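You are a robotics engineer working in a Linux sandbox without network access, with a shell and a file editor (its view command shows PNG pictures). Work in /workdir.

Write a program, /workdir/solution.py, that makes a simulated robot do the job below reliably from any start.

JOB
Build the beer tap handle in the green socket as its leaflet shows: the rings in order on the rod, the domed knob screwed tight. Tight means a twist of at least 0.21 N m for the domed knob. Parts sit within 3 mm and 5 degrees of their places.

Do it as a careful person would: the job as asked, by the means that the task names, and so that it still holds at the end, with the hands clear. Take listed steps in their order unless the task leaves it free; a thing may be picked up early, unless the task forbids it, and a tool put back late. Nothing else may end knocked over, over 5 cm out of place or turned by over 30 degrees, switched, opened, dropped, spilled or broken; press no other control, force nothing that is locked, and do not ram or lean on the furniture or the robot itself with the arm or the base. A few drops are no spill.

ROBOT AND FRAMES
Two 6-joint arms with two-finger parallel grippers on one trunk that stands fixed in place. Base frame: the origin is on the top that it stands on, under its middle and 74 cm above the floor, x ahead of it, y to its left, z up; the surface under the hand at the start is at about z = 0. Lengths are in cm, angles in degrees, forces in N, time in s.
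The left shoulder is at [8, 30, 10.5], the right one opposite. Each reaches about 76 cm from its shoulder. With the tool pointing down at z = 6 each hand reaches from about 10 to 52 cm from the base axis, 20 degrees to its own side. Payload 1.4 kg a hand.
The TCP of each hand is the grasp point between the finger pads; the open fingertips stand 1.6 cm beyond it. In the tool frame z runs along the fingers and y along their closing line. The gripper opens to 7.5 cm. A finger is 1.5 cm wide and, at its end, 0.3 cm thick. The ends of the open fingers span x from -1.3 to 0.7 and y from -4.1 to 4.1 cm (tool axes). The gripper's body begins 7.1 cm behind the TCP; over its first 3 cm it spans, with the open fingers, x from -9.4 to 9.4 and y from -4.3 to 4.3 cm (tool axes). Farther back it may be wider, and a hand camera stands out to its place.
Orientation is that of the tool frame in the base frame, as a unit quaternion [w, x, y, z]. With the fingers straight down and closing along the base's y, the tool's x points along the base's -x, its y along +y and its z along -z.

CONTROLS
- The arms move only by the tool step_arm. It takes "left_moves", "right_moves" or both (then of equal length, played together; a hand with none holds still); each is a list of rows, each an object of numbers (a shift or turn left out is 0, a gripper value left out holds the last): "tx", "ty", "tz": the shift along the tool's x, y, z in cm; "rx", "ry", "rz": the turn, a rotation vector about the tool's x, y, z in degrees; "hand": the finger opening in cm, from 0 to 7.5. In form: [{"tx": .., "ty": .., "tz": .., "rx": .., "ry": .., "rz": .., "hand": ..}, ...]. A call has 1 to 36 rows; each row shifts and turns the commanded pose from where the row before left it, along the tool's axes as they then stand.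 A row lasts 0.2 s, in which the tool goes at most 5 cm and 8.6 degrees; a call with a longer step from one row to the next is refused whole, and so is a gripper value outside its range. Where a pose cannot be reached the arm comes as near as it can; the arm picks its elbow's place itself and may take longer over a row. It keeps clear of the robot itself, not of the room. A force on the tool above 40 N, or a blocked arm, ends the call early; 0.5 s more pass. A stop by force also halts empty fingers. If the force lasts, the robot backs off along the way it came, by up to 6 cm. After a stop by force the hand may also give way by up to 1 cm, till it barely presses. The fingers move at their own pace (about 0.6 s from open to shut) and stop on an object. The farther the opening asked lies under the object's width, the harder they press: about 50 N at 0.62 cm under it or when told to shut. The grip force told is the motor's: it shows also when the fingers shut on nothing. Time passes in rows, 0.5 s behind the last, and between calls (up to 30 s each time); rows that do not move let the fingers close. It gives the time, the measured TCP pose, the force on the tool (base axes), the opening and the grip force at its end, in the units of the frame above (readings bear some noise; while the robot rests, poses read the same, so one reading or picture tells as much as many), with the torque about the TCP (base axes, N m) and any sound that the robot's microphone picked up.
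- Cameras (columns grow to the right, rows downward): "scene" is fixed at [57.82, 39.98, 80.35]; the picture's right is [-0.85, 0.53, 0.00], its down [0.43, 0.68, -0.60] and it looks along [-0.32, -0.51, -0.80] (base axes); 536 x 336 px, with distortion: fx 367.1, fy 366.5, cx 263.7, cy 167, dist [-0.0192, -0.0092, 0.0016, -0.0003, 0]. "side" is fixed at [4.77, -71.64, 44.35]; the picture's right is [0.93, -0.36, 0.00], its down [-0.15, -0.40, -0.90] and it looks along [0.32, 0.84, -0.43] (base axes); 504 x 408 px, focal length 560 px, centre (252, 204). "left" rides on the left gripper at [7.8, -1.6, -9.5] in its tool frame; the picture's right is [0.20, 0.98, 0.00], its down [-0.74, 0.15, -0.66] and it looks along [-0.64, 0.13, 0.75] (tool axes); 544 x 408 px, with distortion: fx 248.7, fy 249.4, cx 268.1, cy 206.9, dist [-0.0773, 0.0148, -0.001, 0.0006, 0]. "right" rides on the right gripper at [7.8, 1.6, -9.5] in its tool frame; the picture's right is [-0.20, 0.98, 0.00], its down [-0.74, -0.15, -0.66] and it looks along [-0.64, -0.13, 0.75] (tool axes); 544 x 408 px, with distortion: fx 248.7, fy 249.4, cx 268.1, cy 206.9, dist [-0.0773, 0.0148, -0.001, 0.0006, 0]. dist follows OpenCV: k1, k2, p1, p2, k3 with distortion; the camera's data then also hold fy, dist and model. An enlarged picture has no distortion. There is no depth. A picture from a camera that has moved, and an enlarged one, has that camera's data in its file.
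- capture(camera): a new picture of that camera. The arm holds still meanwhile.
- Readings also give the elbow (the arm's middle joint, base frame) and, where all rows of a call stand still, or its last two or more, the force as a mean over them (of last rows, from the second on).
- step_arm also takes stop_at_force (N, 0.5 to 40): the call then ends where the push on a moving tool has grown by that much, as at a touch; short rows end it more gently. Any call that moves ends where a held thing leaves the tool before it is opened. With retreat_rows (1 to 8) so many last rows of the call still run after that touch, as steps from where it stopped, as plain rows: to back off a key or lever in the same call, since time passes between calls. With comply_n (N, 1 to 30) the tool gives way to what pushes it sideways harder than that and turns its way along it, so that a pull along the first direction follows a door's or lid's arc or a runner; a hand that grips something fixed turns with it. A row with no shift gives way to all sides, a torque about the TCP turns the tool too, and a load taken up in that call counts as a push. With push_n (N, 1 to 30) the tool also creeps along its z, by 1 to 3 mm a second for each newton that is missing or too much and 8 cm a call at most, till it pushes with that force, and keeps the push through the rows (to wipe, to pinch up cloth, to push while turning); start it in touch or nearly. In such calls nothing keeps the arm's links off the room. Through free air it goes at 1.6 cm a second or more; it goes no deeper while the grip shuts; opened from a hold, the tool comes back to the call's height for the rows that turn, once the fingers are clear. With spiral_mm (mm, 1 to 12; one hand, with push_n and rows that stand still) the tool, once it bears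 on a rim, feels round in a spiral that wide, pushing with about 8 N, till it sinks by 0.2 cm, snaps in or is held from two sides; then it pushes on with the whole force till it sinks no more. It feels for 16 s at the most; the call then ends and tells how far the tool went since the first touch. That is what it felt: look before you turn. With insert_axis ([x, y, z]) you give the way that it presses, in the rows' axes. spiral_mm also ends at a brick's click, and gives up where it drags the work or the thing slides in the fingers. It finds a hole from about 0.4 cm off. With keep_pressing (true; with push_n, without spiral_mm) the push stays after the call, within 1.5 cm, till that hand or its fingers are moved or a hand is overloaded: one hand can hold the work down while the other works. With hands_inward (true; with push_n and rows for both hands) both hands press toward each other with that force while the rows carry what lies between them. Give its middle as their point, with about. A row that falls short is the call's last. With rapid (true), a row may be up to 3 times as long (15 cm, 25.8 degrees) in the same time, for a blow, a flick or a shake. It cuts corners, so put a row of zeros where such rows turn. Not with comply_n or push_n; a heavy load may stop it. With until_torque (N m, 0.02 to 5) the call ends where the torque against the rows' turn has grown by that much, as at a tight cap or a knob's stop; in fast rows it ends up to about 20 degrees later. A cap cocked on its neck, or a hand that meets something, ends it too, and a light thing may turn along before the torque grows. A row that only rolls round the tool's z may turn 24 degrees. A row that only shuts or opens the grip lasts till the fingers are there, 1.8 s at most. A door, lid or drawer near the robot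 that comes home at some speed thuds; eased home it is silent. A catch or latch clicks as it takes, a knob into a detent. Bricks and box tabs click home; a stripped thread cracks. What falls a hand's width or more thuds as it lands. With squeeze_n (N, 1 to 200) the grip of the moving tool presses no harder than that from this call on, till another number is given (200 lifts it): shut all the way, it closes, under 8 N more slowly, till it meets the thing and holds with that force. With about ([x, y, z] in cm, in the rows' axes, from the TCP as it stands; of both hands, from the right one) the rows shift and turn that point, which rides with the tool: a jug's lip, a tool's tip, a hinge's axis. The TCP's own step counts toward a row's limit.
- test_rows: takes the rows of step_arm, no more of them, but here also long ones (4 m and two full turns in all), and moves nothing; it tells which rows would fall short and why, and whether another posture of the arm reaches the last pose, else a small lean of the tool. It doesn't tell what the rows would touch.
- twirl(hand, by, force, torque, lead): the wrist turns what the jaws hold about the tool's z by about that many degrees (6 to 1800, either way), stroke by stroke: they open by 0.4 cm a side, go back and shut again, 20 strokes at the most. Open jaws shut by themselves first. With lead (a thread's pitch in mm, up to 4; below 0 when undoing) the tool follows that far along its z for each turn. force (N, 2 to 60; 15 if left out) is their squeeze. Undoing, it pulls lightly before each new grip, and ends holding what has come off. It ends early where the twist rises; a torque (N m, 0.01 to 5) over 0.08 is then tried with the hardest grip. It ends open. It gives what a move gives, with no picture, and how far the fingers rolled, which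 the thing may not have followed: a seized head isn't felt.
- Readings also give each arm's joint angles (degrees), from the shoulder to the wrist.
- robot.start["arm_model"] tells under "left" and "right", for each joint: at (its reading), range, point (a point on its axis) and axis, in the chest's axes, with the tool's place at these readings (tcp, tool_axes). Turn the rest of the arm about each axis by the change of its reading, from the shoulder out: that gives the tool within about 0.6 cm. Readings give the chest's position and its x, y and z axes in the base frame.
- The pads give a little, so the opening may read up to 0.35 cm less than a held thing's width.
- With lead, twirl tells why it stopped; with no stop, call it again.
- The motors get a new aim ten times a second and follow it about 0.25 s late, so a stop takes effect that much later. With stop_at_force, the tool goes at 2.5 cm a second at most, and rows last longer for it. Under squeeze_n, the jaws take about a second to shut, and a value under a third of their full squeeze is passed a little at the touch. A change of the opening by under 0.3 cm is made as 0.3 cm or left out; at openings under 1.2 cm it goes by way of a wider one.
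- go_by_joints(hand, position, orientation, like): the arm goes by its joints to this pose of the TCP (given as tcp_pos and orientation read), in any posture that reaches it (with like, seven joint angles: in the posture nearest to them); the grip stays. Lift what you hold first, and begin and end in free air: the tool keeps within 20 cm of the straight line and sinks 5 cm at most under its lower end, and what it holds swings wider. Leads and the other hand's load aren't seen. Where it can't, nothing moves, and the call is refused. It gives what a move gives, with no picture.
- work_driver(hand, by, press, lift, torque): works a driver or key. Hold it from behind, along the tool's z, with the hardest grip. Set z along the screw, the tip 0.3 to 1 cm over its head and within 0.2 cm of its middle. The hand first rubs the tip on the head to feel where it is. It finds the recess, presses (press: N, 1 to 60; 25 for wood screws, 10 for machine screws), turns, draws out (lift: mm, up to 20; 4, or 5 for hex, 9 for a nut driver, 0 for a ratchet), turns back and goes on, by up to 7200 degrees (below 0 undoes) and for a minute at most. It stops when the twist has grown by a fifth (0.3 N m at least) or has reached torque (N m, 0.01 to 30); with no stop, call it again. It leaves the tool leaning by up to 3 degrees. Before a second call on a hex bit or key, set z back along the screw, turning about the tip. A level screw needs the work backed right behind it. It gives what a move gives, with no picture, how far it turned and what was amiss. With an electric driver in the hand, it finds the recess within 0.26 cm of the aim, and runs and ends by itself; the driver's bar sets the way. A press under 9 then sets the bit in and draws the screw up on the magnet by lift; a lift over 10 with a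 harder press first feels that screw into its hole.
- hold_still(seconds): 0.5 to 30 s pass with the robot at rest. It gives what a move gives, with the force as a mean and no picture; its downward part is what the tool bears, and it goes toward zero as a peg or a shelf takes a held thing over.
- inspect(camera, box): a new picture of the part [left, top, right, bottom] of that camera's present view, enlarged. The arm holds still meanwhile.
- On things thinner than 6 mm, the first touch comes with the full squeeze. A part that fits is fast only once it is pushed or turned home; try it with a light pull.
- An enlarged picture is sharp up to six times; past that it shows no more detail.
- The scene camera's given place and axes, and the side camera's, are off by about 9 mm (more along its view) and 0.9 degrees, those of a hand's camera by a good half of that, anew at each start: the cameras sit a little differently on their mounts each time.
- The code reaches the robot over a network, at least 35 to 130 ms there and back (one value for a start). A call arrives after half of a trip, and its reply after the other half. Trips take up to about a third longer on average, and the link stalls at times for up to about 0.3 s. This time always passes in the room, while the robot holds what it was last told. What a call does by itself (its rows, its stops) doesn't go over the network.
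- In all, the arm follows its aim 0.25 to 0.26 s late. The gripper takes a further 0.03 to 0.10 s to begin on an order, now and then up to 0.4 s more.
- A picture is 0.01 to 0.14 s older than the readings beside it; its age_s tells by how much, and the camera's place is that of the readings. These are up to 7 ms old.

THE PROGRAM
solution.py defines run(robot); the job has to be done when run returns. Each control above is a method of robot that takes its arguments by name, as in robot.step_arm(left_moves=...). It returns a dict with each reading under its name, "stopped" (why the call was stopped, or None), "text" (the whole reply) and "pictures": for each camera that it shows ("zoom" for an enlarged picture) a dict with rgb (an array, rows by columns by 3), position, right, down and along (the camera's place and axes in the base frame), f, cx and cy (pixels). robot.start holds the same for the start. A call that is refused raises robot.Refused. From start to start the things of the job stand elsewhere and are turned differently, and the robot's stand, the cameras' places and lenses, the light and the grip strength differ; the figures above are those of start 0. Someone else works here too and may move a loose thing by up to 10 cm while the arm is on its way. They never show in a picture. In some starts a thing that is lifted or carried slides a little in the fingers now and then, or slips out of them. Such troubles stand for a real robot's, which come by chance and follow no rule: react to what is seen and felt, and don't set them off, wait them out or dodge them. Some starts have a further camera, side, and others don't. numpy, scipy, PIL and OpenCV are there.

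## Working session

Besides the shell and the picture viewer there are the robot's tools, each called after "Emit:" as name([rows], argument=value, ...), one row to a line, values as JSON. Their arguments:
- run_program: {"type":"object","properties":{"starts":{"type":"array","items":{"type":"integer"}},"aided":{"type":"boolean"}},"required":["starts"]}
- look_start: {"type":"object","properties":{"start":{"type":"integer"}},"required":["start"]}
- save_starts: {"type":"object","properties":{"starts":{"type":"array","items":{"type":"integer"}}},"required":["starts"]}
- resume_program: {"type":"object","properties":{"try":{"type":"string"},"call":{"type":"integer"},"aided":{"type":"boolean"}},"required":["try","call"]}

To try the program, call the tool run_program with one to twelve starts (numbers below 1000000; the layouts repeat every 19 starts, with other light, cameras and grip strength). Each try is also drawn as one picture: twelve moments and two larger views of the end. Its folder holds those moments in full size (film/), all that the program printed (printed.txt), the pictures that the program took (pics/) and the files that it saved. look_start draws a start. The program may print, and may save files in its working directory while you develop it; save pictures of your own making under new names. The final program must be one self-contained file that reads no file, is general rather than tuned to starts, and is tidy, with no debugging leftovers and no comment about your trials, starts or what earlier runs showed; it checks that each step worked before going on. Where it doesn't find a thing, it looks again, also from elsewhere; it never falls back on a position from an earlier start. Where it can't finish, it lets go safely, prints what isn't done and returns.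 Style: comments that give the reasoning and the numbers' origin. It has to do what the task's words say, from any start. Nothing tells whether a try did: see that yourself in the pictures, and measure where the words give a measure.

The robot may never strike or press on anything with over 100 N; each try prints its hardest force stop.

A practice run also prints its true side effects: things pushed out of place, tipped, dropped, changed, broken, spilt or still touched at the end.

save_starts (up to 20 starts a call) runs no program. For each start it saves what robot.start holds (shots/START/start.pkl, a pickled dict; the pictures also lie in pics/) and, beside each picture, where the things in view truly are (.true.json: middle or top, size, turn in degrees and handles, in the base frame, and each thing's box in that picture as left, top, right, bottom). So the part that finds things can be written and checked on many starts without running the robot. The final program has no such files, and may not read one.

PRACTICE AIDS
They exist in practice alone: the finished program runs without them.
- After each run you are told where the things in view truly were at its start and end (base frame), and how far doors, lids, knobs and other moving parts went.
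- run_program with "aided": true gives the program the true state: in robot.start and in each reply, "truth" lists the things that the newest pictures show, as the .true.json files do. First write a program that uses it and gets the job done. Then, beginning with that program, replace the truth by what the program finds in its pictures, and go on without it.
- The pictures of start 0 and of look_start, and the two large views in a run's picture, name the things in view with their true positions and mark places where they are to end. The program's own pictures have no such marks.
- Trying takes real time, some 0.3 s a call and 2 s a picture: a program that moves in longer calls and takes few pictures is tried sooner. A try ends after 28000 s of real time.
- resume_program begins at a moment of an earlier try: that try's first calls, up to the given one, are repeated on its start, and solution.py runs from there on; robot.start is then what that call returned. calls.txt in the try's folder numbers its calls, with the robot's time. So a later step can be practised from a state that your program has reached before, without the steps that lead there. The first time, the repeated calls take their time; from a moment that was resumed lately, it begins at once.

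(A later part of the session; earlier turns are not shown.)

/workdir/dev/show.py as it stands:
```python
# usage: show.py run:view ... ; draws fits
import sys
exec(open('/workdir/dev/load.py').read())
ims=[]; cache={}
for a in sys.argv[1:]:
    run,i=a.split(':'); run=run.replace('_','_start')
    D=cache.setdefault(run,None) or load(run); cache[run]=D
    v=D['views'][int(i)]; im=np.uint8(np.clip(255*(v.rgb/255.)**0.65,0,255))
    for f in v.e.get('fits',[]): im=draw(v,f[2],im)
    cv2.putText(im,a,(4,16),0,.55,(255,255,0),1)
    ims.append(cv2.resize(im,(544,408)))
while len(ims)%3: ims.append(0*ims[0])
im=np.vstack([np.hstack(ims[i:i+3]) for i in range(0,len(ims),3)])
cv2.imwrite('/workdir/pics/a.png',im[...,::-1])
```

Emit:
run_program(starts=[76,77,78,79,80,83,85,86,87,88,89,90], aided=true)

```text
start 76: the program ran to its end; ended at 793 s after 625 calls; force stops 0; side effects: none; picture: runs/028_start76/film.png
truly, at the start (base frame, cm): core rod middle [43.0, -17.0, 8.6], turned -70.0 degrees; brown foot ring middle [47.5, 15.1, 1.1], turned -168.0 degrees; pale ring middle [30.0, -23.8, 0.8], turned 115.0 degrees; red cone ring middle [34.4, -16.8, 1.2], turned 39.0 degrees; black ring middle [37.5, 13.4, 0.8], turned 108.0 degrees; label barrel middle [45.2, 6.8, 1.5], turned 135.0 degrees; oak shoulder ring middle [33.5, 5.3, 0.8], turned -136.0 degrees; domed knob middle [46.0, 20.6, 1.6], turned -18.0 degrees; wide green sleeve middle [41.5, 29.0, 3.8], turned 90.0 degrees; red sleeve middle [34.5, 38.0, 3.8], turned 90.0 degrees; black thumb nut middle [37.5, 51.0, 12.5], turned -90.0 degrees; clamp washer middle [37.5, 51.0, 10.7], turned 90.0 degrees; worn sleeve middle [37.5, 51.0, 6.2], turned 90.0 degrees; pale slat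 middle [21.9, -40.6, 2.3], turned 0.0 degrees; handle peg middle [39.0, -53.3, 3.2], turned -90.0 degrees; pale slat middle [21.9, -44.8, 2.3], turned 0.0 degrees
truly, at the end (base frame, cm): core rod middle [37.5, -5.0, 9.2], turned -33.0 degrees; brown foot ring middle [37.5, -5.0, 5.1], turned 169.0 degrees; pale ring middle [37.5, -5.1, 7.0], turned 136.0 degrees; red cone ring middle [37.5, -5.0, 9.0], turned 48.0 degrees; black ring middle [37.5, -5.0, 10.9], turned 88.0 degrees; label barrel middle [37.5, -5.0, 13.2], turned 132.0 degrees; oak shoulder ring middle [37.5, -5.0, 15.5], turned -156.0 degrees; domed knob middle [37.5, -5.0, 17.9], turned -46.0 degrees; pale slat middle [21.9, -40.6, 2.3], turned 0.0 degrees; red sleeve middle [34.5, 38.0, 3.8], turned 90.0 degrees; pale slat middle [21.9, -44.8, 2.3], turned 0.0 degrees; pale slat middle [21.9, -49.0, 2.3], turned 0.0 degrees; pale slat middle [21.9, -53.2, 2.3], turned 0.0 degrees; wide green sleeve middle [41.5, 29.0, 3.8], turned 90.0 degrees; handle peg middle [39.0, -53.3, 3.2], turned -90.0 degrees; red slat middle [21.9, -57.4, 2.3], turned 0.0 degrees
[620 786s] The knob is tight: 0.41 N m, where 0.21 are asked.
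[624 790s] The tap handle is built. cpu 19

start 77: the program ran to its end; ended at 743 s after 533 calls; force stops 0; side effects: none; picture: runs/028_start77/film.png
truly, at the start (base frame, cm): core rod middle [42.8, -27.0, 8.6], turned -73.0 degrees; brown foot ring middle [37.0, -30.6, 1.1], turned -145.0 degrees; pale ring middle [28.6, -11.9, 0.8], turned -118.0 degrees; red cone ring middle [45.9, -11.4, 1.2], turned 82.0 degrees; black ring middle [27.8, -22.2, 0.8], turned 97.0 degrees; label barrel middle [40.5, 2.3, 1.5], turned 58.0 degrees; oak shoulder ring middle [27.1, -36.6, 0.8], turned -72.0 degrees; domed knob middle [36.7, 10.0, 1.6], turned -129.0 degrees; red sleeve middle [34.5, 28.0, 3.8], turned 90.0 degrees; black thumb nut middle [37.5, 41.0, 12.5], turned -90.0 degrees; clamp washer middle [37.5, 41.0, 10.7], turned 90.0 degrees; worn sleeve middle [37.5, 41.0, 6.2], turned 90.0 degrees; wide green sleeve middle [41.5, 19.0, 3.8], turned 90.0 degrees; leaflet middle [61.9, 41.0, 13.3], turned -90.0 degrees; leaflet middle [62.4, -16.5, 13.3], turned -92.0 degrees; pale slat middle [21.9, -50.6, 2.3], turned 0.0 degrees
truly, at the end (base frame, cm): core rod middle [37.5, -15.0, 9.2], turned -33.0 degrees; brown foot ring middle [37.5, -15.0, 5.1], turned -144.0 degrees; pale ring middle [37.5, -15.0, 7.0], turned -79.0 degrees; red cone ring middle [37.5, -15.0, 9.0], turned 115.0 degrees; black ring middle [37.5, -15.0, 10.9], turned 72.0 degrees; label barrel middle [37.5, -15.0, 13.2], turned 40.0 degrees; oak shoulder ring middle [27.1, -36.6, 0.8], turned -72.0 degrees; domed knob middle [37.5, -15.0, 17.9], turned -171.0 degrees; black thumb nut middle [37.5, 41.0, 12.5], turned -90.0 degrees; clamp washer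 middle [37.5, 41.0, 10.7], turned 90.0 degrees; red sleeve middle [34.5, 28.0, 3.8], turned 90.0 degrees; worn sleeve middle [37.5, 41.0, 6.2], turned 90.0 degrees; pale slat middle [21.9, -50.6, 2.3], turned 0.0 degrees; pale slat middle [21.9, -54.8, 2.3], turned 0.0 degrees; pale slat middle [21.9, -59.0, 2.3], turned 0.0 degrees; wide green sleeve middle [41.5, 19.0, 3.8], turned 90.0 degrees
[333 372s] Trouble with the oak shoulder ring: the oak shoulder ring is not seen in the fingers.
[528 736s] The knob is tight: 0.53 N m, where 0.21 are asked.
[532 740s] The tap handle is built. cpu 16

start 78: the program ran to its end; ended at 804 s after 680 calls; force stops 0; side effects: none; picture: runs/028_start78/film.png
truly, at the start (base frame, cm): core rod middle [38.0, -22.0, 8.6], turned -70.0 degrees; brown foot ring middle [20.4, -12.1, 1.1], turned 127.0 degrees; pale ring middle [28.6, -25.6, 0.8], turned 122.0 degrees; red cone ring middle [35.9, 11.0, 1.2], turned 153.0 degrees; black ring middle [20.7, -20.1, 0.8], turned 113.0 degrees; label barrel middle [41.9, -6.7, 1.5], turned -32.0 degrees; oak shoulder ring middle [18.9, 1.1, 0.8], turned -123.0 degrees; domed knob middle [31.2, 3.0, 1.6], turned -37.0 degrees; wide green sleeve middle [36.5, 24.0, 3.8], turned 90.0 degrees; red sleeve middle [29.5, 33.0, 3.8], turned 90.0 degrees; worn sleeve middle [32.5, 46.0, 6.2], turned 90.0 degrees; leaflet middle [56.9, 46.0, 13.3], turned -90.0 degrees; pale slat middle [16.9, -45.5, 2.3], turned 0.0 degrees; handle peg middle [34.0, -58.3, 3.2], turned -90.0 degrees; pale slat middle [16.9, -49.8, 2.3], turned 0.0 degrees; leaflet middle [57.6, -1.2, 13.3], turned -91.0 degrees
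truly, at the end (base frame, cm): core rod middle [32.5, -10.0, 9.2], turned -33.0 degrees; brown foot ring middle [32.5, -10.0, 5.1], turned 122.0 degrees; pale ring middle [32.5, -10.0, 7.0], turned 155.0 degrees; red cone ring middle [32.5, -10.0, 9.0], turned 133.0 degrees; black ring middle [32.5, -10.1, 10.9], turned 142.0 degrees; label barrel middle [32.5, -10.0, 13.2], turned -9.0 degrees; oak shoulder ring middle [32.5, -10.0, 15.5], turned -161.0 degrees; domed knob middle [32.5, -10.0, 17.9], turned -61.0 degrees; red sleeve middle [29.5, 33.0, 3.8], turned 90.0 degrees; worn sleeve middle [32.5, 46.0, 6.2], turned 90.0 degrees; pale slat middle [16.9, -45.5, 2.3], turned 0.0 degrees; pale slat middle [16.9, -49.8, 2.3], turned 0.0 degrees; wide green sleeve middle [36.5, 24.0, 3.8], turned 90.0 degrees; pale slat middle [16.9, -54.0, 2.3], turned 0.0 degrees; handle peg middle [34.0, -58.3, 3.2], turned -90.0 degrees; pale slat middle [16.9, -58.2, 2.3], turned 0.0 degrees
[392 370s] Trouble with the label barrel: the label barrel is not seen in the fingers.
[675 797s] The knob is tight: 0.34 N m, where 0.21 are asked.
[679 801s] The tap handle is built. cpu 26

start 79: the program ran to its end; ended at 817 s after 713 calls; force stops 0; side effects: none; picture: runs/028_start79/film.png
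truly, at the start (base frame, cm): core rod middle [43.6, -28.4, 8.6], turned -72.0 degrees; brown foot ring middle [36.5, 10.4, 1.1], turned 117.0 degrees; pale ring middle [48.1, -27.7, 0.8], turned 58.0 degrees; red cone ring middle [23.7, -15.5, 1.2], turned -166.0 degrees; black ring middle [27.8, -30.9, 0.8], turned -57.0 degrees; label barrel middle [30.5, -20.0, 1.5], turned 6.0 degrees; oak shoulder ring middle [40.3, -40.8, 0.8], turned 4.0 degrees; domed knob middle [47.8, -14.3, 1.6], turned -174.0 degrees; red sleeve middle [34.5, 28.0, 3.8], turned 90.0 degrees; black thumb nut middle [37.5, 41.0, 12.5], turned -90.0 degrees; clamp washer middle [37.5, 41.0, 10.7], turned 90.0 degrees; worn sleeve middle [37.5, 41.0, 6.2], turned 90.0 degrees; wide green sleeve middle [41.5, 19.0, 3.8], turned 90.0 degrees; leaflet middle [61.9, 41.0, 13.3], turned -90.0 degrees; pale slat middle [21.9, -50.6, 2.3], turned 0.0 degrees; leaflet middle [62.9, -6.6, 13.3], turned -89.0 degrees
truly, at the end (base frame, cm): core rod middle [40.0, -20.9, 0.9], turned -57.0 degrees; pale ring middle [48.1, -27.7, 0.8], turned 58.0 degrees; red cone ring middle [23.7, -15.5, 1.2], turned -166.0 degrees; black ring middle [27.8, -30.9, 0.8], turned -57.0 degrees; label barrel middle [30.5, -20.0, 1.5], turned 6.0 degrees; oak shoulder ring middle [40.3, -40.8, 0.8], turned 4.0 degrees; domed knob middle [47.8, -14.3, 1.6], turned -174.0 degrees; black thumb nut middle [37.5, 41.0, 12.5], turned -90.0 degrees; clamp washer middle [37.5, 41.0, 10.7], turned 90.0 degrees; worn sleeve middle [37.5, 41.0, 6.2], turned 90.0 degrees; red sleeve middle [34.5, 28.0, 3.8], turned 90.0 degrees; pale slat middle [21.9, -50.6, 2.3], turned 0.0 degrees; pale slat middle [21.9, -54.8, 2.3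], turned 0.0 degrees; pale slat middle [21.9, -59.0, 2.3], turned 0.0 degrees; wide green sleeve middle [41.5, 19.0, 3.8], turned 90.0 degrees; pale slat middle [21.9, -63.2, 2.3], turned 0.0 degrees
[160 179s] Trouble with the core rod: the rod's foot is not seen under the hand.
[289 330s] Trouble with the core rod: the rod's foot does not enter the socket.
[408 465s] Trouble with the core rod: the rod's foot is not seen under the hand.
[537 618s] Trouble with the core rod: the rod's foot does not enter the socket.
[666 767s] Trouble with the core rod: the rod's foot does not enter the socket.
[680 778s] Trouble with the core rod: the rod's foot is not seen under the hand.
[684 782s] Giving up: the core rod did not get to its place in 6 tries. Not done: core rod, brown foot ring, pale ring, red cone ring, black ring, label barrel, oak shoulder ring, domed knob. cpu 20

start 80: the program ran to its end; ended at 577 s after 498 calls; force stops 0; side effects: none; picture: runs/028_start80/film.png
truly, at the start (base frame, cm): core rod middle [33.0, -22.0, 8.6], turned -70.0 degrees; brown foot ring middle [17.2, -3.1, 1.1], turned 104.0 degrees; pale ring middle [19.0, -9.9, 0.8], turned -135.0 degrees; red cone ring middle [22.3, 4.7, 1.2], turned 149.0 degrees; black ring middle [32.7, 3.7, 0.8], turned -31.0 degrees; label barrel middle [36.1, -14.0, 1.5], turned 113.0 degrees; oak shoulder ring middle [27.2, -28.9, 0.8], turned -64.0 degrees; domed knob middle [19.0, 14.4, 1.6], turned -26.0 degrees; wide green sleeve middle [31.5, 24.0, 3.8], turned 90.0 degrees; red sleeve middle [24.5, 33.0, 3.8], turned 90.0 degrees; leaflet middle [51.9, 46.0, 13.3], turned -90.0 degrees; worn sleeve middle [27.5, 46.0, 6.2], turned 90.0 degrees; leaflet middle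 [52.1, -11.0, 13.3], turned -89.0 degrees; pale slat middle [11.9, -45.6, 2.3], turned 0.0 degrees; pale slat middle [11.9, -49.8, 2.3], turned 0.0 degrees; leaflet middle [46.4, -65.2, 13.3], turned -90.0 degrees
truly, at the end (base frame, cm): core rod middle [27.5, -10.0, 9.2], turned -30.0 degrees; brown foot ring middle [27.4, -10.0, 5.1], turned 80.0 degrees; pale ring middle [27.5, -10.0, 7.0], turned -94.0 degrees; red cone ring middle [27.5, -10.0, 9.0], turned 126.0 degrees; black ring middle [27.5, -10.0, 10.9], turned -39.0 degrees; label barrel middle [27.5, -10.0, 13.2], turned -153.0 degrees; oak shoulder ring middle [27.1, -28.9, 0.8], turned -64.0 degrees; domed knob middle [19.0, 14.4, 1.6], turned -26.0 degrees; red sleeve middle [24.5, 33.0, 3.8], turned 90.0 degrees; wide green sleeve middle [31.5, 24.0, 3.8], turned 90.0 degrees; pale slat middle [11.9, -45.6, 2.3], turned 0.0 degrees; pale slat middle [11.9, -49.8, 2.3], turned 0.0 degrees; handle peg middle [29.0, -58.3, 3.2], turned -90.0 degrees; pale slat middle [11.9, -54.0, 2.3], turned 0.0 degrees; leaflet middle [51.9, 46.0, 13.3], turned -90.0 degrees; pale slat middle [11.9, -58.2, 2.3], turned 0.0 degrees
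[320 342s] Trouble with the oak shoulder ring: the oak shoulder ring is not seen in the fingers.
[353 385s] Trouble with the oak shoulder ring: the oak shoulder ring is not seen in the fingers.
[385 426s] Trouble with the oak shoulder ring: the oak shoulder ring is not seen in the fingers.
[419 471s] Trouble with the oak shoulder ring: the oak shoulder ring is not seen in the fingers.
[453 513s] Trouble with the oak shoulder ring: the oak shoulder ring is not seen in the fingers.
[484 553s] Trouble with the oak shoulder ring: the oak shoulder ring is not seen in the fingers.
[493 569s] Giving up: the oak shoulder ring did not get to its place in 6 tries. Not done: oak shoulder ring, domed knob. cpu 24

start 83: the program ran to its end; ended at 789 s after 586 calls; force stops 0; side effects: none; picture: runs/028_start83/film.png
truly, at the start (base frame, cm): core rod middle [33.0, -27.0, 8.6], turned -70.0 degrees; brown foot ring middle [37.2, -20.9, 1.1], turned -54.0 degrees; pale ring middle [15.4, -16.3, 0.8], turned -11.0 degrees; red cone ring middle [26.8, -1.0, 1.2], turned -152.0 degrees; black ring middle [36.6, -13.7, 0.8], turned 67.0 degrees; label barrel middle [29.3, -37.4, 1.5], turned -164.0 degrees; oak shoulder ring middle [16.6, -9.4, 0.8], turned 98.0 degrees; domed knob middle [24.8, 11.5, 1.6], turned -158.0 degrees; wide green sleeve middle [31.5, 19.0, 3.8], turned 90.0 degrees; leaflet middle [51.9, 41.0, 13.3], turned -90.0 degrees; black thumb nut middle [27.5, 41.0, 12.5], turned -90.0 degrees; clamp washer middle [27.5, 41.0, 10.7], turned 90.0 degrees; red sleeve middle [24.5, 28.0, 3.8], turned 90.0 degrees; worn sleeve middle [27.5, 41.0, 6.2], turned 90.0 degrees; leaflet middle [52.4, -16.0, 13.3], turned -88.0 degrees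; pale slat middle [11.9, -50.6, 2.3], turned 0.0 degrees
truly, at the end (base frame, cm): core rod middle [27.5, -15.0, 9.2], turned -33.0 degrees; brown foot ring middle [27.6, -15.0, 5.1], turned -69.0 degrees; pale ring middle [27.6, -15.0, 7.0], turned -80.0 degrees; red cone ring middle [27.5, -15.0, 9.0], turned -174.0 degrees; black ring middle [27.5, -15.0, 10.9], turned 115.0 degrees; label barrel middle [27.5, -14.9, 13.2], turned -117.0 degrees; oak shoulder ring middle [27.5, -15.0, 15.5], turned 78.0 degrees; domed knob middle [27.5, -15.0, 17.9], turned -178.0 degrees; black thumb nut middle [27.5, 41.0, 12.5], turned -90.0 degrees; clamp washer middle [27.5, 41.0, 10.7], turned 90.0 degrees; worn sleeve middle [27.5, 41.0, 6.2], turned 90.0 degrees; red sleeve middle [24.5, 28.0, 3.8], turned 90.0 degrees; wide green sleeve middle [31.5, 19.0, 3.8], turned 90.0 degrees; pale slat middle [11.9, -50.6, 2.3], turned 0.0 degrees; pale slat middle [11.9, -54.8, 2.3], turned 0.0 degrees; handle peg middle [29.0, -63.3, 3.2], turned -90.0 degrees
[331 369s] Trouble with the oak shoulder ring: the oak shoulder ring is not seen in the fingers.
[581 782s] The knob is tight: 0.34 N m, where 0.21 are asked.
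[585 785s] The tap handle is built. cpu 18

start 85: the program ran to its end; ended at 738 s after 582 calls; force stops 0; side effects: none; picture: runs/028_start85/film.png
truly, at the start (base frame, cm): core rod middle [43.1, -32.5, 8.6], turned -75.0 degrees; brown foot ring middle [41.3, 0.5, 1.1], turned 164.0 degrees; pale ring middle [25.7, -10.6, 0.8], turned -23.0 degrees; red cone ring middle [47.0, -16.4, 1.2], turned 137.0 degrees; black ring middle [36.0, -10.3, 0.8], turned 143.0 degrees; label barrel middle [31.5, 8.9, 1.5], turned -112.0 degrees; oak shoulder ring middle [46.6, -24.7, 0.8], turned 102.0 degrees; domed knob middle [42.8, -5.2, 1.6], turned -148.0 degrees; black thumb nut middle [37.5, 36.0, 12.5], turned -90.0 degrees; clamp washer middle [37.5, 36.0, 10.7], turned 90.0 degrees; worn sleeve middle [37.5, 36.0, 6.2], turned 90.0 degrees; red sleeve middle [34.5, 23.0, 3.8], turned 90.0 degrees; wide green sleeve middle [41.5, 14.0, 3.8], turned 90.0 degrees; leaflet middle [61.9, 36.0, 13.3], turned -90.0 degrees; leaflet middle [61.9, -20.0, 13.3], turned -90.0 degrees; pale slat middle [21.9, -55.6, 2.3], turned 0.0 degrees
truly, at the end (base frame, cm): core rod middle [37.5, -20.0, 9.2], turned -33.0 degrees; brown foot ring middle [37.5, -20.0, 5.1], turned 75.0 degrees; pale ring middle [37.5, -20.0, 7.0], turned -55.0 degrees; red cone ring middle [37.5, -20.0, 9.0], turned 156.0 degrees; black ring middle [37.5, -20.0, 10.9], turned 84.0 degrees; label barrel middle [37.5, -20.0, 13.2], turned -159.0 degrees; oak shoulder ring middle [37.5, -20.0, 15.5], turned 89.0 degrees; domed knob middle [37.5, -20.0, 17.9], turned -172.0 degrees; black thumb nut middle [37.5, 36.0, 12.5], turned -90.0 degrees; clamp washer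 middle [37.5, 36.0, 10.7], turned 90.0 degrees; worn sleeve middle [37.5, 36.0, 6.2], turned 90.0 degrees; red sleeve middle [34.5, 23.0, 3.8], turned 90.0 degrees; pale slat middle [21.9, -55.6, 2.3], turned 0.0 degrees; pale slat middle [21.9, -59.8, 2.3], turned 0.0 degrees; pale slat middle [21.9, -64.0, 2.3], turned 0.0 degrees; wide green sleeve middle [41.5, 14.0, 3.8], turned 90.0 degrees
[577 732s] The knob is tight: 0.35 N m, where 0.21 are asked.
[581 736s] The tap handle is built. cpu 18

start 86: the program ran to its end; ended at 698 s after 552 calls; force stops 0; side effects: none; picture: runs/028_start86/film.png
truly, at the start (base frame, cm): core rod middle [43.0, -17.0, 8.6], turned -70.0 degrees; brown foot ring middle [31.4, -12.8, 1.1], turned 75.0 degrees; pale ring middle [23.0, -25.6, 0.8], turned 41.0 degrees; red cone ring middle [23.8, 5.4, 1.2], turned -137.0 degrees; black ring middle [30.7, -30.7, 0.8], turned -123.0 degrees; label barrel middle [36.4, 5.7, 1.5], turned -54.0 degrees; oak shoulder ring middle [32.1, -23.2, 0.8], turned -88.0 degrees; domed knob middle [24.1, -9.7, 1.6], turned 137.0 degrees; wide green sleeve middle [41.5, 29.0, 3.8], turned 90.0 degrees; red sleeve middle [34.5, 38.0, 3.8], turned 90.0 degrees; black thumb nut middle [37.5, 51.0, 12.5], turned -90.0 degrees; clamp washer middle [37.5, 51.0, 10.7], turned 90.0 degrees; worn sleeve middle [37.5, 51.0, 6.2], turned 90.0 degrees; pale slat middle [21.9, -40.6, 2.3], turned 0.0 degrees; handle peg middle [39.0, -53.3, 3.2], turned -90.0 degrees; pale slat middle [21.9, -44.8, 2.3], turned 0.0 degrees
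truly, at the end (base frame, cm): core rod middle [37.5, -5.0, 9.2], turned -33.0 degrees; brown foot ring middle [37.5, -5.0, 5.1], turned 44.0 degrees; pale ring middle [37.5, -5.0, 7.0], turned 90.0 degrees; red cone ring middle [37.4, -5.0, 9.0], turned -165.0 degrees; black ring middle [37.5, -5.0, 10.9], turned -128.0 degrees; label barrel middle [37.4, -5.0, 13.2], turned -94.0 degrees; oak shoulder ring middle [37.5, -5.0, 15.5], turned -69.0 degrees; domed knob middle [37.5, -5.0, 17.9], turned 121.0 degrees; pale slat middle [21.9, -40.6, 2.3], turned 0.0 degrees; pale slat middle [21.9, -44.8, 2.3], turned 0.0 degrees; red sleeve middle [34.5, 38.0, 3.8], turned 90.0 degrees; black thumb nut middle [37.5, 51.0, 12.5], turned -90.0 degrees; pale slat middle [21.9, -49.0, 2.3], turned 0.0 degrees; clamp washer middle [37.5, 51.0, 10.7], turned 90.0 degrees; pale slat middle [21.9, -53.2, 2.3], turned 0.0 degrees; worn sleeve middle [37.5, 51.0, 6.2], turned 90.0 degrees
[547 691s] The knob is tight: 0.35 N m, where 0.21 are asked.
[551 695s] The tap handle is built. cpu 19

start 87: the program ran to its end; ended at 779 s after 616 calls; force stops 0; side effects: none; picture: runs/028_start87/film.png
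truly, at the start (base frame, cm): core rod middle [38.0, -17.0, 8.6], turned -70.0 degrees; brown foot ring middle [34.4, 5.7, 1.1], turned 85.0 degrees; pale ring middle [40.2, 13.0, 0.8], turned 18.0 degrees; red cone ring middle [28.6, 11.4, 1.2], turned 144.0 degrees; black ring middle [42.3, -29.3, 0.8], turned -78.0 degrees; label barrel middle [18.1, -1.0, 1.5], turned -57.0 degrees; oak shoulder ring middle [41.5, -5.8, 0.8], turned -30.0 degrees; domed knob middle [28.1, 19.3, 1.6], turned 59.0 degrees; wide green sleeve middle [36.5, 29.0, 3.8], turned 90.0 degrees; red sleeve middle [29.5, 38.0, 3.8], turned 90.0 degrees; black thumb nut middle [32.5, 51.0, 12.5], turned -90.0 degrees; clamp washer middle [32.5, 51.0, 10.7], turned 90.0 degrees; worn sleeve middle [32.5, 51.0, 6.2], turned 90.0 degrees; handle peg middle [34.0, -53.2, 3.2], turned -90.0 degrees; pale slat middle [16.9, -40.5, 2.4], turned 0.0 degrees; leaflet middle [56.9, 51.0, 13.3], turned -90.0 degrees
truly, at the end (base frame, cm): core rod middle [32.5, -5.0, 9.2], turned -33.0 degrees; brown foot ring middle [32.5, -5.0, 5.1], turned 71.0 degrees; pale ring middle [32.5, -5.0, 7.0], turned 16.0 degrees; red cone ring middle [32.5, -5.1, 9.0], turned 121.0 degrees; black ring middle [32.5, -5.1, 10.9], turned -36.0 degrees; label barrel middle [32.5, -5.0, 13.2], turned -91.0 degrees; oak shoulder ring middle [32.6, -5.0, 15.5], turned 29.0 degrees; domed knob middle [32.5, -5.0, 17.9], turned 3.0 degrees; black thumb nut middle [32.5, 51.0, 12.5], turned -90.0 degrees; clamp washer middle [32.5, 51.0, 10.7], turned 90.0 degrees; red sleeve middle [29.5, 38.0, 3.8], turned 90.0 degrees; pale slat middle [16.9, -40.5, 2.7], turned 0.0 degrees; worn sleeve middle [32.5, 51.0, 6.2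], turned 90.0 degrees; wide green sleeve middle [36.5, 29.0, 3.8], turned 90.0 degrees; pale slat middle [16.9, -44.7, 2.3], turned 0.0 degrees; pale slat middle [16.9, -48.9, 2.3], turned 0.0 degrees
[78 83s] Trouble with the core rod: the right arm finds no free way.
[611 772s] The knob is tight: 0.37 N m, where 0.21 are asked.
[615 776s] The tap handle is built. cpu 21

start 88: the program ran to its end; ended at 862 s after 640 calls; force stops 0; side effects: none; picture: runs/028_start88/film.png
truly, at the start (base frame, cm): core rod middle [43.0, -22.0, 8.6], turned -70.0 degrees; brown foot ring middle [19.6, -9.1, 1.1], turned 11.0 degrees; pale ring middle [46.7, -13.4, 0.8], turned -100.0 degrees; red cone ring middle [41.2, 10.6, 1.2], turned 143.0 degrees; black ring middle [39.9, 2.8, 0.8], turned -153.0 degrees; label barrel middle [32.6, 2.2, 1.5], turned 73.0 degrees; oak shoulder ring middle [27.4, -32.2, 0.8], turned 83.0 degrees; domed knob middle [24.0, 4.8, 1.6], turned 89.0 degrees; wide green sleeve middle [41.5, 24.0, 3.8], turned 90.0 degrees; red sleeve middle [34.5, 33.0, 3.8], turned 90.0 degrees; black thumb nut middle [37.5, 46.0, 12.5], turned -90.0 degrees; clamp washer middle [37.5, 46.0, 10.7], turned 90.0 degrees; worn sleeve middle [37.5, 46.0, 6.2], turned 90.0 degrees; pale slat middle [21.9, -45.5, 2.3], turned 0.0 degrees; leaflet middle [61.9, 46.0, 13.3], turned -90.0 degrees; pale slat middle [21.9, -49.8, 2.3], turned 0.0 degrees
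truly, at the end (base frame, cm): core rod middle [37.5, -10.0, 9.2], turned -33.0 degrees; brown foot ring middle [37.5, -10.0, 5.1], turned 17.0 degrees; pale ring middle [37.5, -10.0, 7.0], turned -91.0 degrees; red cone ring middle [37.5, -10.0, 9.0], turned 124.0 degrees; black ring middle [37.6, -10.0, 10.9], turned -153.0 degrees; label barrel middle [37.6, -10.0, 13.2], turned 50.0 degrees; oak shoulder ring middle [37.6, -10.0, 15.5], turned 133.0 degrees; domed knob middle [37.5, -10.0, 17.9], turned 48.0 degrees; black thumb nut middle [37.5, 46.0, 12.5], turned -90.0 degrees; clamp washer middle [37.5, 46.0, 10.7], turned 90.0 degrees; red sleeve middle [34.5, 33.0, 3.8], turned 90.0 degrees; worn sleeve middle [37.5, 46.0, 6.2], turned 90.0 degrees; pale slat middle [21.9, -45.5, 2.3], turned 0.0 degrees; pale slat middle [21.9, -49.8, 2.3], turned 0.0 degrees; pale slat middle [21.9, -54.0, 2.3], turned 0.0 degrees; wide green sleeve middle [41.5, 24.0, 3.8], turned 90.0 degrees
[334 374s] Trouble with the oak shoulder ring: the oak shoulder ring is not seen in the fingers.
[635 854s] The knob is tight: 0.40 N m, where 0.21 are asked.
[639 857s] The tap handle is built. cpu 24

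start 89: the program ran to its end; ended at 821 s after 660 calls; force stops 0; side effects: none; picture: runs/028_start89/film.png
truly, at the start (base frame, cm): core rod middle [43.0, -17.0, 8.6], turned -70.0 degrees; brown foot ring middle [46.0, -9.2, 1.1], turned 33.0 degrees; pale ring middle [25.7, -3.9, 0.8], turned 168.0 degrees; red cone ring middle [37.1, 11.4, 1.2], turned -139.0 degrees; black ring middle [26.0, -18.3, 0.8], turned 151.0 degrees; label barrel middle [18.3, 2.5, 1.5], turned -26.0 degrees; oak shoulder ring middle [35.5, -15.4, 0.8], turned 121.0 degrees; domed knob middle [27.1, 11.5, 1.6], turned 28.0 degrees; wide green sleeve middle [41.5, 29.0, 3.8], turned 90.0 degrees; red sleeve middle [34.5, 38.0, 3.8], turned 90.0 degrees; black thumb nut middle [37.5, 51.0, 12.5], turned -90.0 degrees; clamp washer middle [37.5, 51.0, 10.7], turned 90.0 degrees; worn sleeve middle [37.5, 51.0, 6.2], turned 90.0 degrees; pale slat middle [21.9, -40.6, 2.3], turned 0.0 degrees; handle peg middle [39.0, -53.3, 3.2], turned -90.0 degrees; pale slat middle [21.9, -44.8, 2.3], turned 0.0 degrees
truly, at the end (base frame, cm): core rod middle [37.5, -5.0, 9.2], turned -33.0 degrees; brown foot ring middle [37.5, -5.0, 5.1], turned -107.0 degrees; pale ring middle [37.5, -5.0, 7.0], turned -28.0 degrees; red cone ring middle [37.5, -5.0, 9.0], turned 23.0 degrees; black ring middle [37.5, -5.0, 10.9], turned -24.0 degrees; label barrel middle [37.5, -5.0, 13.2], turned 117.0 degrees; oak shoulder ring middle [37.5, -5.0, 15.5], turned -47.0 degrees; domed knob middle [37.5, -5.0, 17.9], turned -3.0 degrees; pale slat middle [21.9, -40.6, 2.3], turned 0.0 degrees; black thumb nut middle [37.5, 51.0, 12.5], turned -90.0 degrees; red sleeve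 middle [34.5, 38.0, 3.8], turned 90.0 degrees; pale slat middle [21.9, -44.8, 2.3], turned 0.0 degrees; clamp washer middle [37.5, 51.0, 10.7], turned 90.0 degrees; pale slat middle [21.9, -49.0, 2.3], turned 0.0 degrees; worn sleeve middle [37.5, 51.0, 6.2], turned 90.0 degrees; pale slat middle [21.9, -53.2, 2.3], turned 0.0 degrees
[353 372s] Trouble with the oak shoulder ring: the oak shoulder ring is not seen in the fingers.
[655 813s] The knob is tight: 0.36 N m, where 0.21 are asked.
[659 817s] The tap handle is built. cpu 20

start 90: the program ran to its end; ended at 885 s after 645 calls; force stops 0; side effects: none; picture: runs/028_start90/film.png
truly, at the start (base frame, cm): core rod middle [38.0, -22.0, 8.6], turned -70.0 degrees; brown foot ring middle [35.3, -2.0, 1.1], turned -99.0 degrees; pale ring middle [29.2, -36.7, 0.8], turned -28.0 degrees; red cone ring middle [22.2, 15.5, 1.2], turned -143.0 degrees; black ring middle [42.5, 1.9, 0.8], turned 17.0 degrees; label barrel middle [41.0, -13.3, 1.5], turned -32.0 degrees; oak shoulder ring middle [30.2, -20.6, 0.8], turned -118.0 degrees; domed knob middle [27.6, 0.2, 1.6], turned -169.0 degrees; wide green sleeve middle [36.5, 24.0, 3.8], turned 90.0 degrees; red sleeve middle [29.5, 33.0, 3.8], turned 90.0 degrees; clamp washer middle [32.5, 46.0, 10.7], turned 90.0 degrees; worn sleeve middle [32.5, 46.0, 6.2], turned 90.0 degrees; leaflet middle [56.9, 46.0, 13.3], turned -90.0 degrees; leaflet middle [56.9, -10.0, 13.3], turned -90.0 degrees; pale slat middle [16.9, -45.5, 2.3], turned 0.0 degrees; handle peg middle [34.0, -58.3, 3.2], turned -90.0 degrees
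truly, at the end (base frame, cm): core rod middle [32.5, -10.0, 9.2], turned -33.0 degrees; brown foot ring middle [32.6, -10.0, 5.1], turned -109.0 degrees; pale ring middle [32.5, -10.0, 7.0], turned 19.0 degrees; red cone ring middle [32.5, -10.0, 9.0], turned 177.0 degrees; black ring middle [32.5, -10.0, 10.9], turned -9.0 degrees; label barrel middle [32.5, -10.0, 13.2], turned 39.0 degrees; oak shoulder ring middle [32.6, -10.0, 15.5], turned -110.0 degrees; domed knob middle [32.5, -10.0, 17.9], turned 164.0 degrees; red sleeve middle [29.5, 33.0, 3.8], turned 90.0 degrees; pale slat middle [16.9, -45.5, 2.3], turned 0.0 degrees; wide green sleeve middle [36.5, 24.0, 3.8], turned 90.0 degrees; pale slat middle [16.9, -49.8, 2.3], turned 0.0 degrees; pale slat middle [16.9, -54.0, 2.3], turned 0.0 degrees; handle peg middle [34.0, -58.3, 3.2], turned -90.0 degrees; pale slat middle [16.9, -58.2, 2.3], turned 0.0 degrees; red slat middle [16.9, -62.4, 2.3], turned 0.0 degrees
[388 457s] Trouble with the oak shoulder ring: the oak shoulder ring is not seen in the fingers.
[640 878s] The knob is tight: 0.43 N m, where 0.21 are asked.
[644 882s] The tap handle is built. cpu 20
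```

```bash
cd /workdir; for s in 77 80 83 88; do echo == $s; grep -A7 "pick.*oak" runs/028_start$s/trace.txt | cut -c1-170 | head -24; done
```

```text
== 77
[319 354s] -- pick right oak shoulder ring 15 25
   sink 0.86 of 0.50..2.60 F[-4.1  1.5 17.9]
[333 v68 r] in hand oak s 0.13 lean 7.0 yaw 15 at [-10.31 -21.34   4.94] err [0.18 0.29 4.93] t0
>>> [333 372s] Trouble with the oak shoulder ring: the oak shoulder ring is not seen in the fingers.
[333 372s] -- recover
[339 v69 r] sits oak s 0.11 lean 0.4 yaw -0 at [-0.05  0.05 14.72] err [10.34 21.65 14.72] t0
[341 v70 r] sits oak s 0.31 lean 0.1 yaw 0 at [-0.07 -0.15 14.47] err [10.33 21.45 14.47] t0
[343 v71 r] sits oak s 0.49 lean 0.2 yaw 0 at [-0.1  -0.14 14.64] err [10.29 21.46 14.64] t0
== 80
[307 326s] -- pick right oak shoulder ring 43 25
   sink 0.92 of 0.50..2.60 F[-4.1 -1.2 19.2]
[320 v71 r] in hand oak s 0.21 lean 0.8 yaw 44 at [  0.12 -18.87   5.  ] err [0.35 0.03 5.  ] t0
>>> [320 342s] Trouble with the oak shoulder ring: the oak shoulder ring is not seen in the fingers.
[320 342s] -- recover
[327 v72 r] sits oak s 0.19 lean 0.1 yaw -0 at [-0.12 -0.1  14.4 ] err [ 0.12 18.8  14.4 ] t0
[329 v73 r] sits oak s 0.26 lean 0.0 yaw 0 at [-0.14  0.13 14.27] err [ 0.1  19.03 14.27] t0
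[329 360s] -- search   12
--
[341 368s] -- pick right oak shoulder ring 43 25
   sink 0.90 of 0.50..2.60 F[-5.9 -0.9 18.6]
[353 v82 r] in hand oak s 0.15 lean 15.6 yaw 43 at [  0.02 -18.67   5.18] err [0.41 0.38 5.15] t0
>>> [353 385s] Trouble with the oak shoulder ring: the oak shoulder ring is not seen in the fingers.
[353 385s] -- recover
[360 v83 r] sits oak s 0.21 lean 0.1 yaw 0 at [-0.14 -0.1  14.33] err [ 0.1  18.8  14.33] t0
[362 v84 r] sits oak s 0.24 lean 0.1 yaw -0 at [ 0.12  0.09 15.64] err [ 0.36 18.99 15.64] t0
[362 399s] -- search   12
--
[372 410s] -- pick right oak shoulder ring 43 25
   sink 0.95 of 0.50..2.60 F[-6.8 -1.7 19.3]
[385 v91 r] in hand oak s 0.24 lean 3.2 yaw 43 at [ -0.01 -18.67   5.04] err [0.25 0.27 5.04] t0
>>> [385 426s] Trouble with the oak shoulder ring: the oak shoulder ring is not seen in the fingers.
[385 426s] -- recover
[392 v92 r] sits oak s 0.18 lean 0.1 yaw 0 at [ 0.05 -0.2  14.35] err [ 0.29 18.7  14.35] t0
== 83
[298 332s] -- pick right oak shoulder ring 49 25
   sink 0.85 of 0.50..2.60 F[-2.1 -2.4 15.4]
[312 v70 r] in hand oak s 0.77 lean 0.3 yaw 49 at [-10.81   5.74   4.63] err [-0.01 -0.03 -0.07] t1
[314 v71 r] in hand oak s 0.81 lean 0.4 yaw 36 at [ 0.15 -0.16 19.66] err [ 0.05 -0.15 -0.04] t1
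[314 v71 r] tip oak s 1.00 lean 0.1 yaw 37 at [-0.01 -0.12 17.39]
   sink 1.37 of 0.00..2.60 F[ 0.4 -0.6  5.3]
[331 v72 r] in hand oak s 0.26 lean 0.6 yaw 37 at [-0.23 -0.1  19.34] err [-0.15 -0.21  0.14] t11
>>> [331 369s] Trouble with the oak shoulder ring: the oak shoulder ring is not seen in the fingers.
--
[349 390s] -- pick right oak shoulder ring 49 25
   sink 0.93 of 0.50..2.60 F[-4.1 -4.9 17.9]
[363 v75 r] in hand oak s 0.81 lean 0.7 yaw 49 at [-13.28   5.79   4.39] err [ 0.03  0.04 -0.11] t2
[365 v76 r] in hand oak s 0.82 lean 0.2 yaw 37 at [-0.04  0.14 19.55] err [ 0.05 -0.06 -0.05] t1
[365 v76 r] tip oak s 0.98 lean 0.1 yaw 37 at [-0.   -0.13 17.38]
   sink 2.47 of 0.00..2.60 F[2.9 1.2 2. ]
   sink 3.05 of 2.60..3.10 F[1.8 0.8 1.9]
[381 v77 r] sits oak s 0.68 lean 0.6 yaw -0 at [-0.11 -0.16 14.64] err [-0.12 -0.16 -0.06] t0
== 88
[320 355s] -- pick right oak shoulder ring -19 25
   sink 0.83 of 0.50..2.60 F[-3.9 -1.6 20.9]
[334 v89 r] in hand oak s 0.29 lean 4.9 yaw -20 at [ -9.62 -22.72   5.07] err [ 0.11 -0.37  5.06] t0
>>> [334 374s] Trouble with the oak shoulder ring: the oak shoulder ring is not seen in the fingers.
[334 374s] -- recover
[341 v90 r] sits oak s 0.26 lean 0.3 yaw -0 at [-0.1  -0.08 14.5 ] err [ 9.69 22.25 14.5 ] t0
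[343 v91 r] sits oak s 0.37 lean 0.2 yaw 0 at [-0.14  0.1  14.96] err [ 9.65 22.44 14.96] t0
[343 392s] -- search   12
--
[352 402s] -- pick right oak shoulder ring -19 25
   sink 0.79 of 0.50..2.60 F[-4.   0.1 15.3]
[365 v97 r] in hand oak s 0.85 lean 0.6 yaw -19 at [ -9.99 -22.36   4.48] err [-0.1  -0.12 -0.02] t0
[367 v98 r] in hand oak s 0.87 lean 0.4 yaw 35 at [-0.23 -0.03 19.44] err [-0.03  0.07 -0.06] t1
[367 v98 r] tip oak s 1.00 lean 0.0 yaw 35 at [-0.03  0.02 17.39]
   sink 0.38 of 0.00..2.60 F[3.3 2.3 4.1]
[377 v99 r] in hand oak s 0.86 lean 0.3 yaw 35 at [-0.04  0.07 19.59] err [ 0.07 -0.13 -0.01] t1
[377 v99 r] tip oak s 0.98 lean 0.0 yaw 35 at [ 0.08 -0.1  17.39]
```

```bash
cd /workdir && sed -n '/take_rod/,$p' runs/028_start79/trace.txt | cut -c1-170 | head -50; grep -n -B6 -A8 "Trouble" runs/028_start78/trace.txt | cut -c1-170;  grep -n -B3 -A5 "Trouble" runs/028_start87/trace.txt | cut -c1-170
```

```text
[79 86s] -- take_rod
[82 v46 r] rod near  0.75 lean 13.2 yaw 1 at [  5.05 -12.08   0.68] err [ 0.22 -0.17  0.06] t12 yawerr -15.7
[95 v47 r] foot  0.46 lean 6.0 yaw -13 at [ 0.54 -1.27 14.11] err [-1.09  0.13  1.42] t9 yawerr 14.7
[100 v48 r] foot  0.56 lean 6.1 yaw 12 at [-0.12  1.15 14.5 ] err [-0.58 -0.36  1.52] t2 yawerr 27.8
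   sink -1.11 of 0.00..2.26 F[-2.4  1.5 13.4]
[115 v49 r] foot  0.49 lean 4.8 yaw -4 at [ 0.7   0.9  14.52] err [-0.49 -0.43  1.53] t5 yawerr 24.3
   sink -1.15 of 0.00..2.26 F[-1.5  1.3 13.8]
[130 v50 r] foot  0.51 lean 2.7 yaw -26 at [ 0.97  0.97 14.5 ] err [-0.48 -0.41  1.51] t6 yawerr -0.2
   sink -1.14 of 0.00..2.26 F[-0.4  0.2 14.2]
[145 v51 r] foot  0.46 lean 3.0 yaw -7 at [ 0.97  0.76 14.49] err [-0.47 -0.62  1.49] t5 yawerr -6.1
   sink -1.14 of 0.00..2.26 F[-1.8 -1.1 12.7]
[160 v52 r] foot  0.44 lean 3.5 yaw -2 at [ 0.96  0.78 14.49] err [-0.48 -0.58  1.49] t5 yawerr -7.8
>>> [160 179s] Trouble with the core rod: the rod's foot is not seen under the hand.
[160 179s] -- recover
[169 v53 r] foot  0.55 lean 3.5 yaw -40 at [ 1.19  0.45 14.54] err [-0.42 -0.32  1.55] t6 yawerr -13.9
[174 v54 r] foot  0.54 lean 3.2 yaw -67 at [ 1.35  0.48 14.66] err [-0.54  0.07  1.66] t6 yawerr -17.9
   sink -1.27 of 0.00..2.26 F[-1.1  0.1 14.4]
[189 v55 r] foot  0.60 lean 2.9 yaw -62 at [ 1.32  0.56 14.7 ] err [-0.59  0.05  1.71] t5 yawerr -17.9
   sink -1.38 of 0.00..2.26 F[ 0.5  0.5 16.3]
[204 v56 r] foot  0.59 lean 3.0 yaw -62 at [ 1.27  0.54 14.78] err [-0.53  0.05  1.79] t5 yawerr -17.9
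   sink -1.43 of 0.00..2.26 F[-0.2 -1.1 17.2]
[219 v57 r] foot  0.47 lean 3.3 yaw -94 at [ 1.25  0.57 14.77] err [-0.64  0.08  1.77] t5 yawerr 9.8
   sink -1.41 of 0.00..2.26 F[ 1.1  1.2 16.8]
[234 v58 r] foot  0.53 lean 3.2 yaw -92 at [ 0.84  0.55 14.74] err [-0.4  -0.32  1.74] t5 yawerr -20.9
   sink -1.37 of 0.00..2.26 F[-0.9 -0.9 16.5]
[249 v59 r] foot  0.55 lean 3.1 yaw -118 at [ 1.18  0.4  14.75] err [-0.42 -0.11  1.75] t5 yawerr -16.4
   sink -1.41 of 0.00..2.26 F[-2.3 -3.4 14.6]
[264 v60 r] foot  0.56 lean 3.3 yaw -124 at [ 1.2   0.52 14.81] err [-0.49  0.04  1.82] t5 yawerr -19.6
   sink -1.45 of 0.00..2.26 F[-1.6 -1.  16.4]
[279 v61 r] foot  0.57 lean 4.8 yaw -120 at [ 1.26  0.57 14.84] err [-0.4   0.05  1.85] t4 yawerr -17.2
   sink -1.47 of 0.00..2.26 F[ 1.6  1.3 17. ]
>>> [289 330s] Trouble with the core rod: the rod's foot does not enter the socket.
[289 330s] -- recover
[298 v62 r] foot  0.53 lean 2.7 yaw -110 at [ 1.12  0.59 14.77] err [-0.4  -0.23  1.78] t4 yawerr -24.4
[303 v63 r] foot  0.57 lean 3.4 yaw -121 at [ 1.23  0.46 14.79] err [-0.36 -0.13  1.8 ] t4 yawerr -23.0
   sink -1.44 of 0.00..2.26 F[-0.9 -0.2 16.3]
[318 v64 r] foot  0.50 lean 3.8 yaw -129 at [ 1.29  0.5  14.83] err [-0.4  -0.06  1.83] t4 yawerr -29.9
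   sink -1.44 of 0.00..2.26 F[-0.5  0.2 14.5]
[333 v65 r] foot  0.49 lean 3.6 yaw -122 at [ 1.26  0.59 14.81] err [-0.43 -0.18  1.81] t3 yawerr -29.9
   sink -1.45 of 0.00..2.26 F[-2.9 -1.9 14.4]
[348 v66 r] foot  0.53 lean 3.7 yaw -115 at [ 1.24  0.74 14.77] err [-0.43 -0.07  1.77] t3 yawerr -23.1
   sink -1.43 of 0.00..2.26 F[-1.3  0.3 17.3]
[363 v67 r] foot  0.51 lean 4.5 yaw -132 at [ 1.43  0.6  14.77] err [-0.54 -0.03  1.78] t3 yawerr 26.4
   sink -1.39 of 0.00..2.26 F[-0.7  0.1 14.6]
[378 v68 r] foot  0.49 lean 3.6 yaw -111 at [ 1.4   0.77 14.75] err [-0.48 -0.13  1.75] t3 yawerr -23.1
   sink -1.40 of 0.00..2.26 F[ 0.1 -1.4 15.4]
[393 v69 r] foot  0.47 lean 4.1 yaw -160 at [ 1.54  0.74 14.81] err [-0.51  0.03  1.82] t3 yawerr -1.2
   sink -1.46 of 0.00..2.26 F[ 0.4 -0.9 15.9]
[408 v70 r] foot  0.42 lean 3.8 yaw -100 at [ 1.19  0.89 14.84] err [-0.44 -0.35  1.84] t3 yawerr 19.6
>>> [408 465s] Trouble with the core rod: the rod's foot is not seen under the hand.
114-   sink 0.36 of 0.50..0.50 F[0.2 1.1 1.4]
115-[381 v108 r] in hand label 0.58 lean 21.1 yaw -0 at [8.64 3.4  3.45] err [ 0.13 -0.11 -0.35] t1
116-[383 v109 r] in hand label 0.48 lean 0.4 yaw 39 at [-0.23 -0.09 19.85] err [ 0.07  0.13 -0.35] t20
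117-[383 v109 r] tip label 0.98 lean 0.0 yaw 39 at [-0.08  0.01 17.37]
118-   sink 0.66 of 0.00..2.60 F[0.3 0.6 2.6]
119-[392 v110 r] in hand label 0.39 lean 5.7 yaw 39 at [ 0.02 -0.02 19.77] err [-0.01 -0.   -0.13] t20
120:>>> [392 370s] Trouble with the label barrel: the label barrel is not seen in the fingers.
121-[392 370s] -- recover
122-[394 372s] -- put_down right label barrel 
123-   sink 0.41 of 0.30..1.80 F[-1.4 -0.2  6.9]
124-[407 388s] -- search   12
125-[411 v112 r] recognise label 0.80 lean 0.1 yaw -0 odd 0.1 at [-13.02   0.02  -0.03] err [-0.   -0.08 -0.03] t0
126-[411 393s] -- pick right label barrel 58 25
127-   sink 0.53 of 0.50..0.50 F[-1.9  0.2  2.1]
128-[416 v113 r] in hand label 0.79 lean 1.0 yaw 58 at [-13.06  -0.24   4.2 ] err [-0.06 -0.11  0.1 ] t0
41-[75 v42 r] socket  0.81 lean 0.4 yaw 1 at [-0.06 -0.06 -0.02]
42-[77 v43 r] socket  0.92 lean 0.5 yaw 1 at [ 0.08 -0.09 -0.18]
43-[77 82s] -- take_rod
44:>>> [78 83s] Trouble with the core rod: the right arm finds no free way.
45-[78 83s] -- recover
46-[83 v44 r] rod near  0.15 lean 0.4 yaw -0 at [ 0.05 -0.03  0.93] err [-5.63 11.9   0.53] t0 yawerr -21.1
47-[85 v45 r] rod near  0.15 lean 1.1 yaw -0 at [ 0.08 -0.21  0.73] err [-5.66 11.53  0.33] t0 yawerr -21.1
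48-[87 v46 r] rod near  0.30 lean 0.3 yaw 0 at [0.17 0.03 1.23] err [-5.55 11.88  0.83] t0 yawerr -21.1
49-[87 97s] -- take_rod
```

```bash
cd /workdir && python3 dev/show.py 028_79:47 028_79:48 028_77:71 028_78:108 028_78:109 028_83:72
```

```text
(no output)
```

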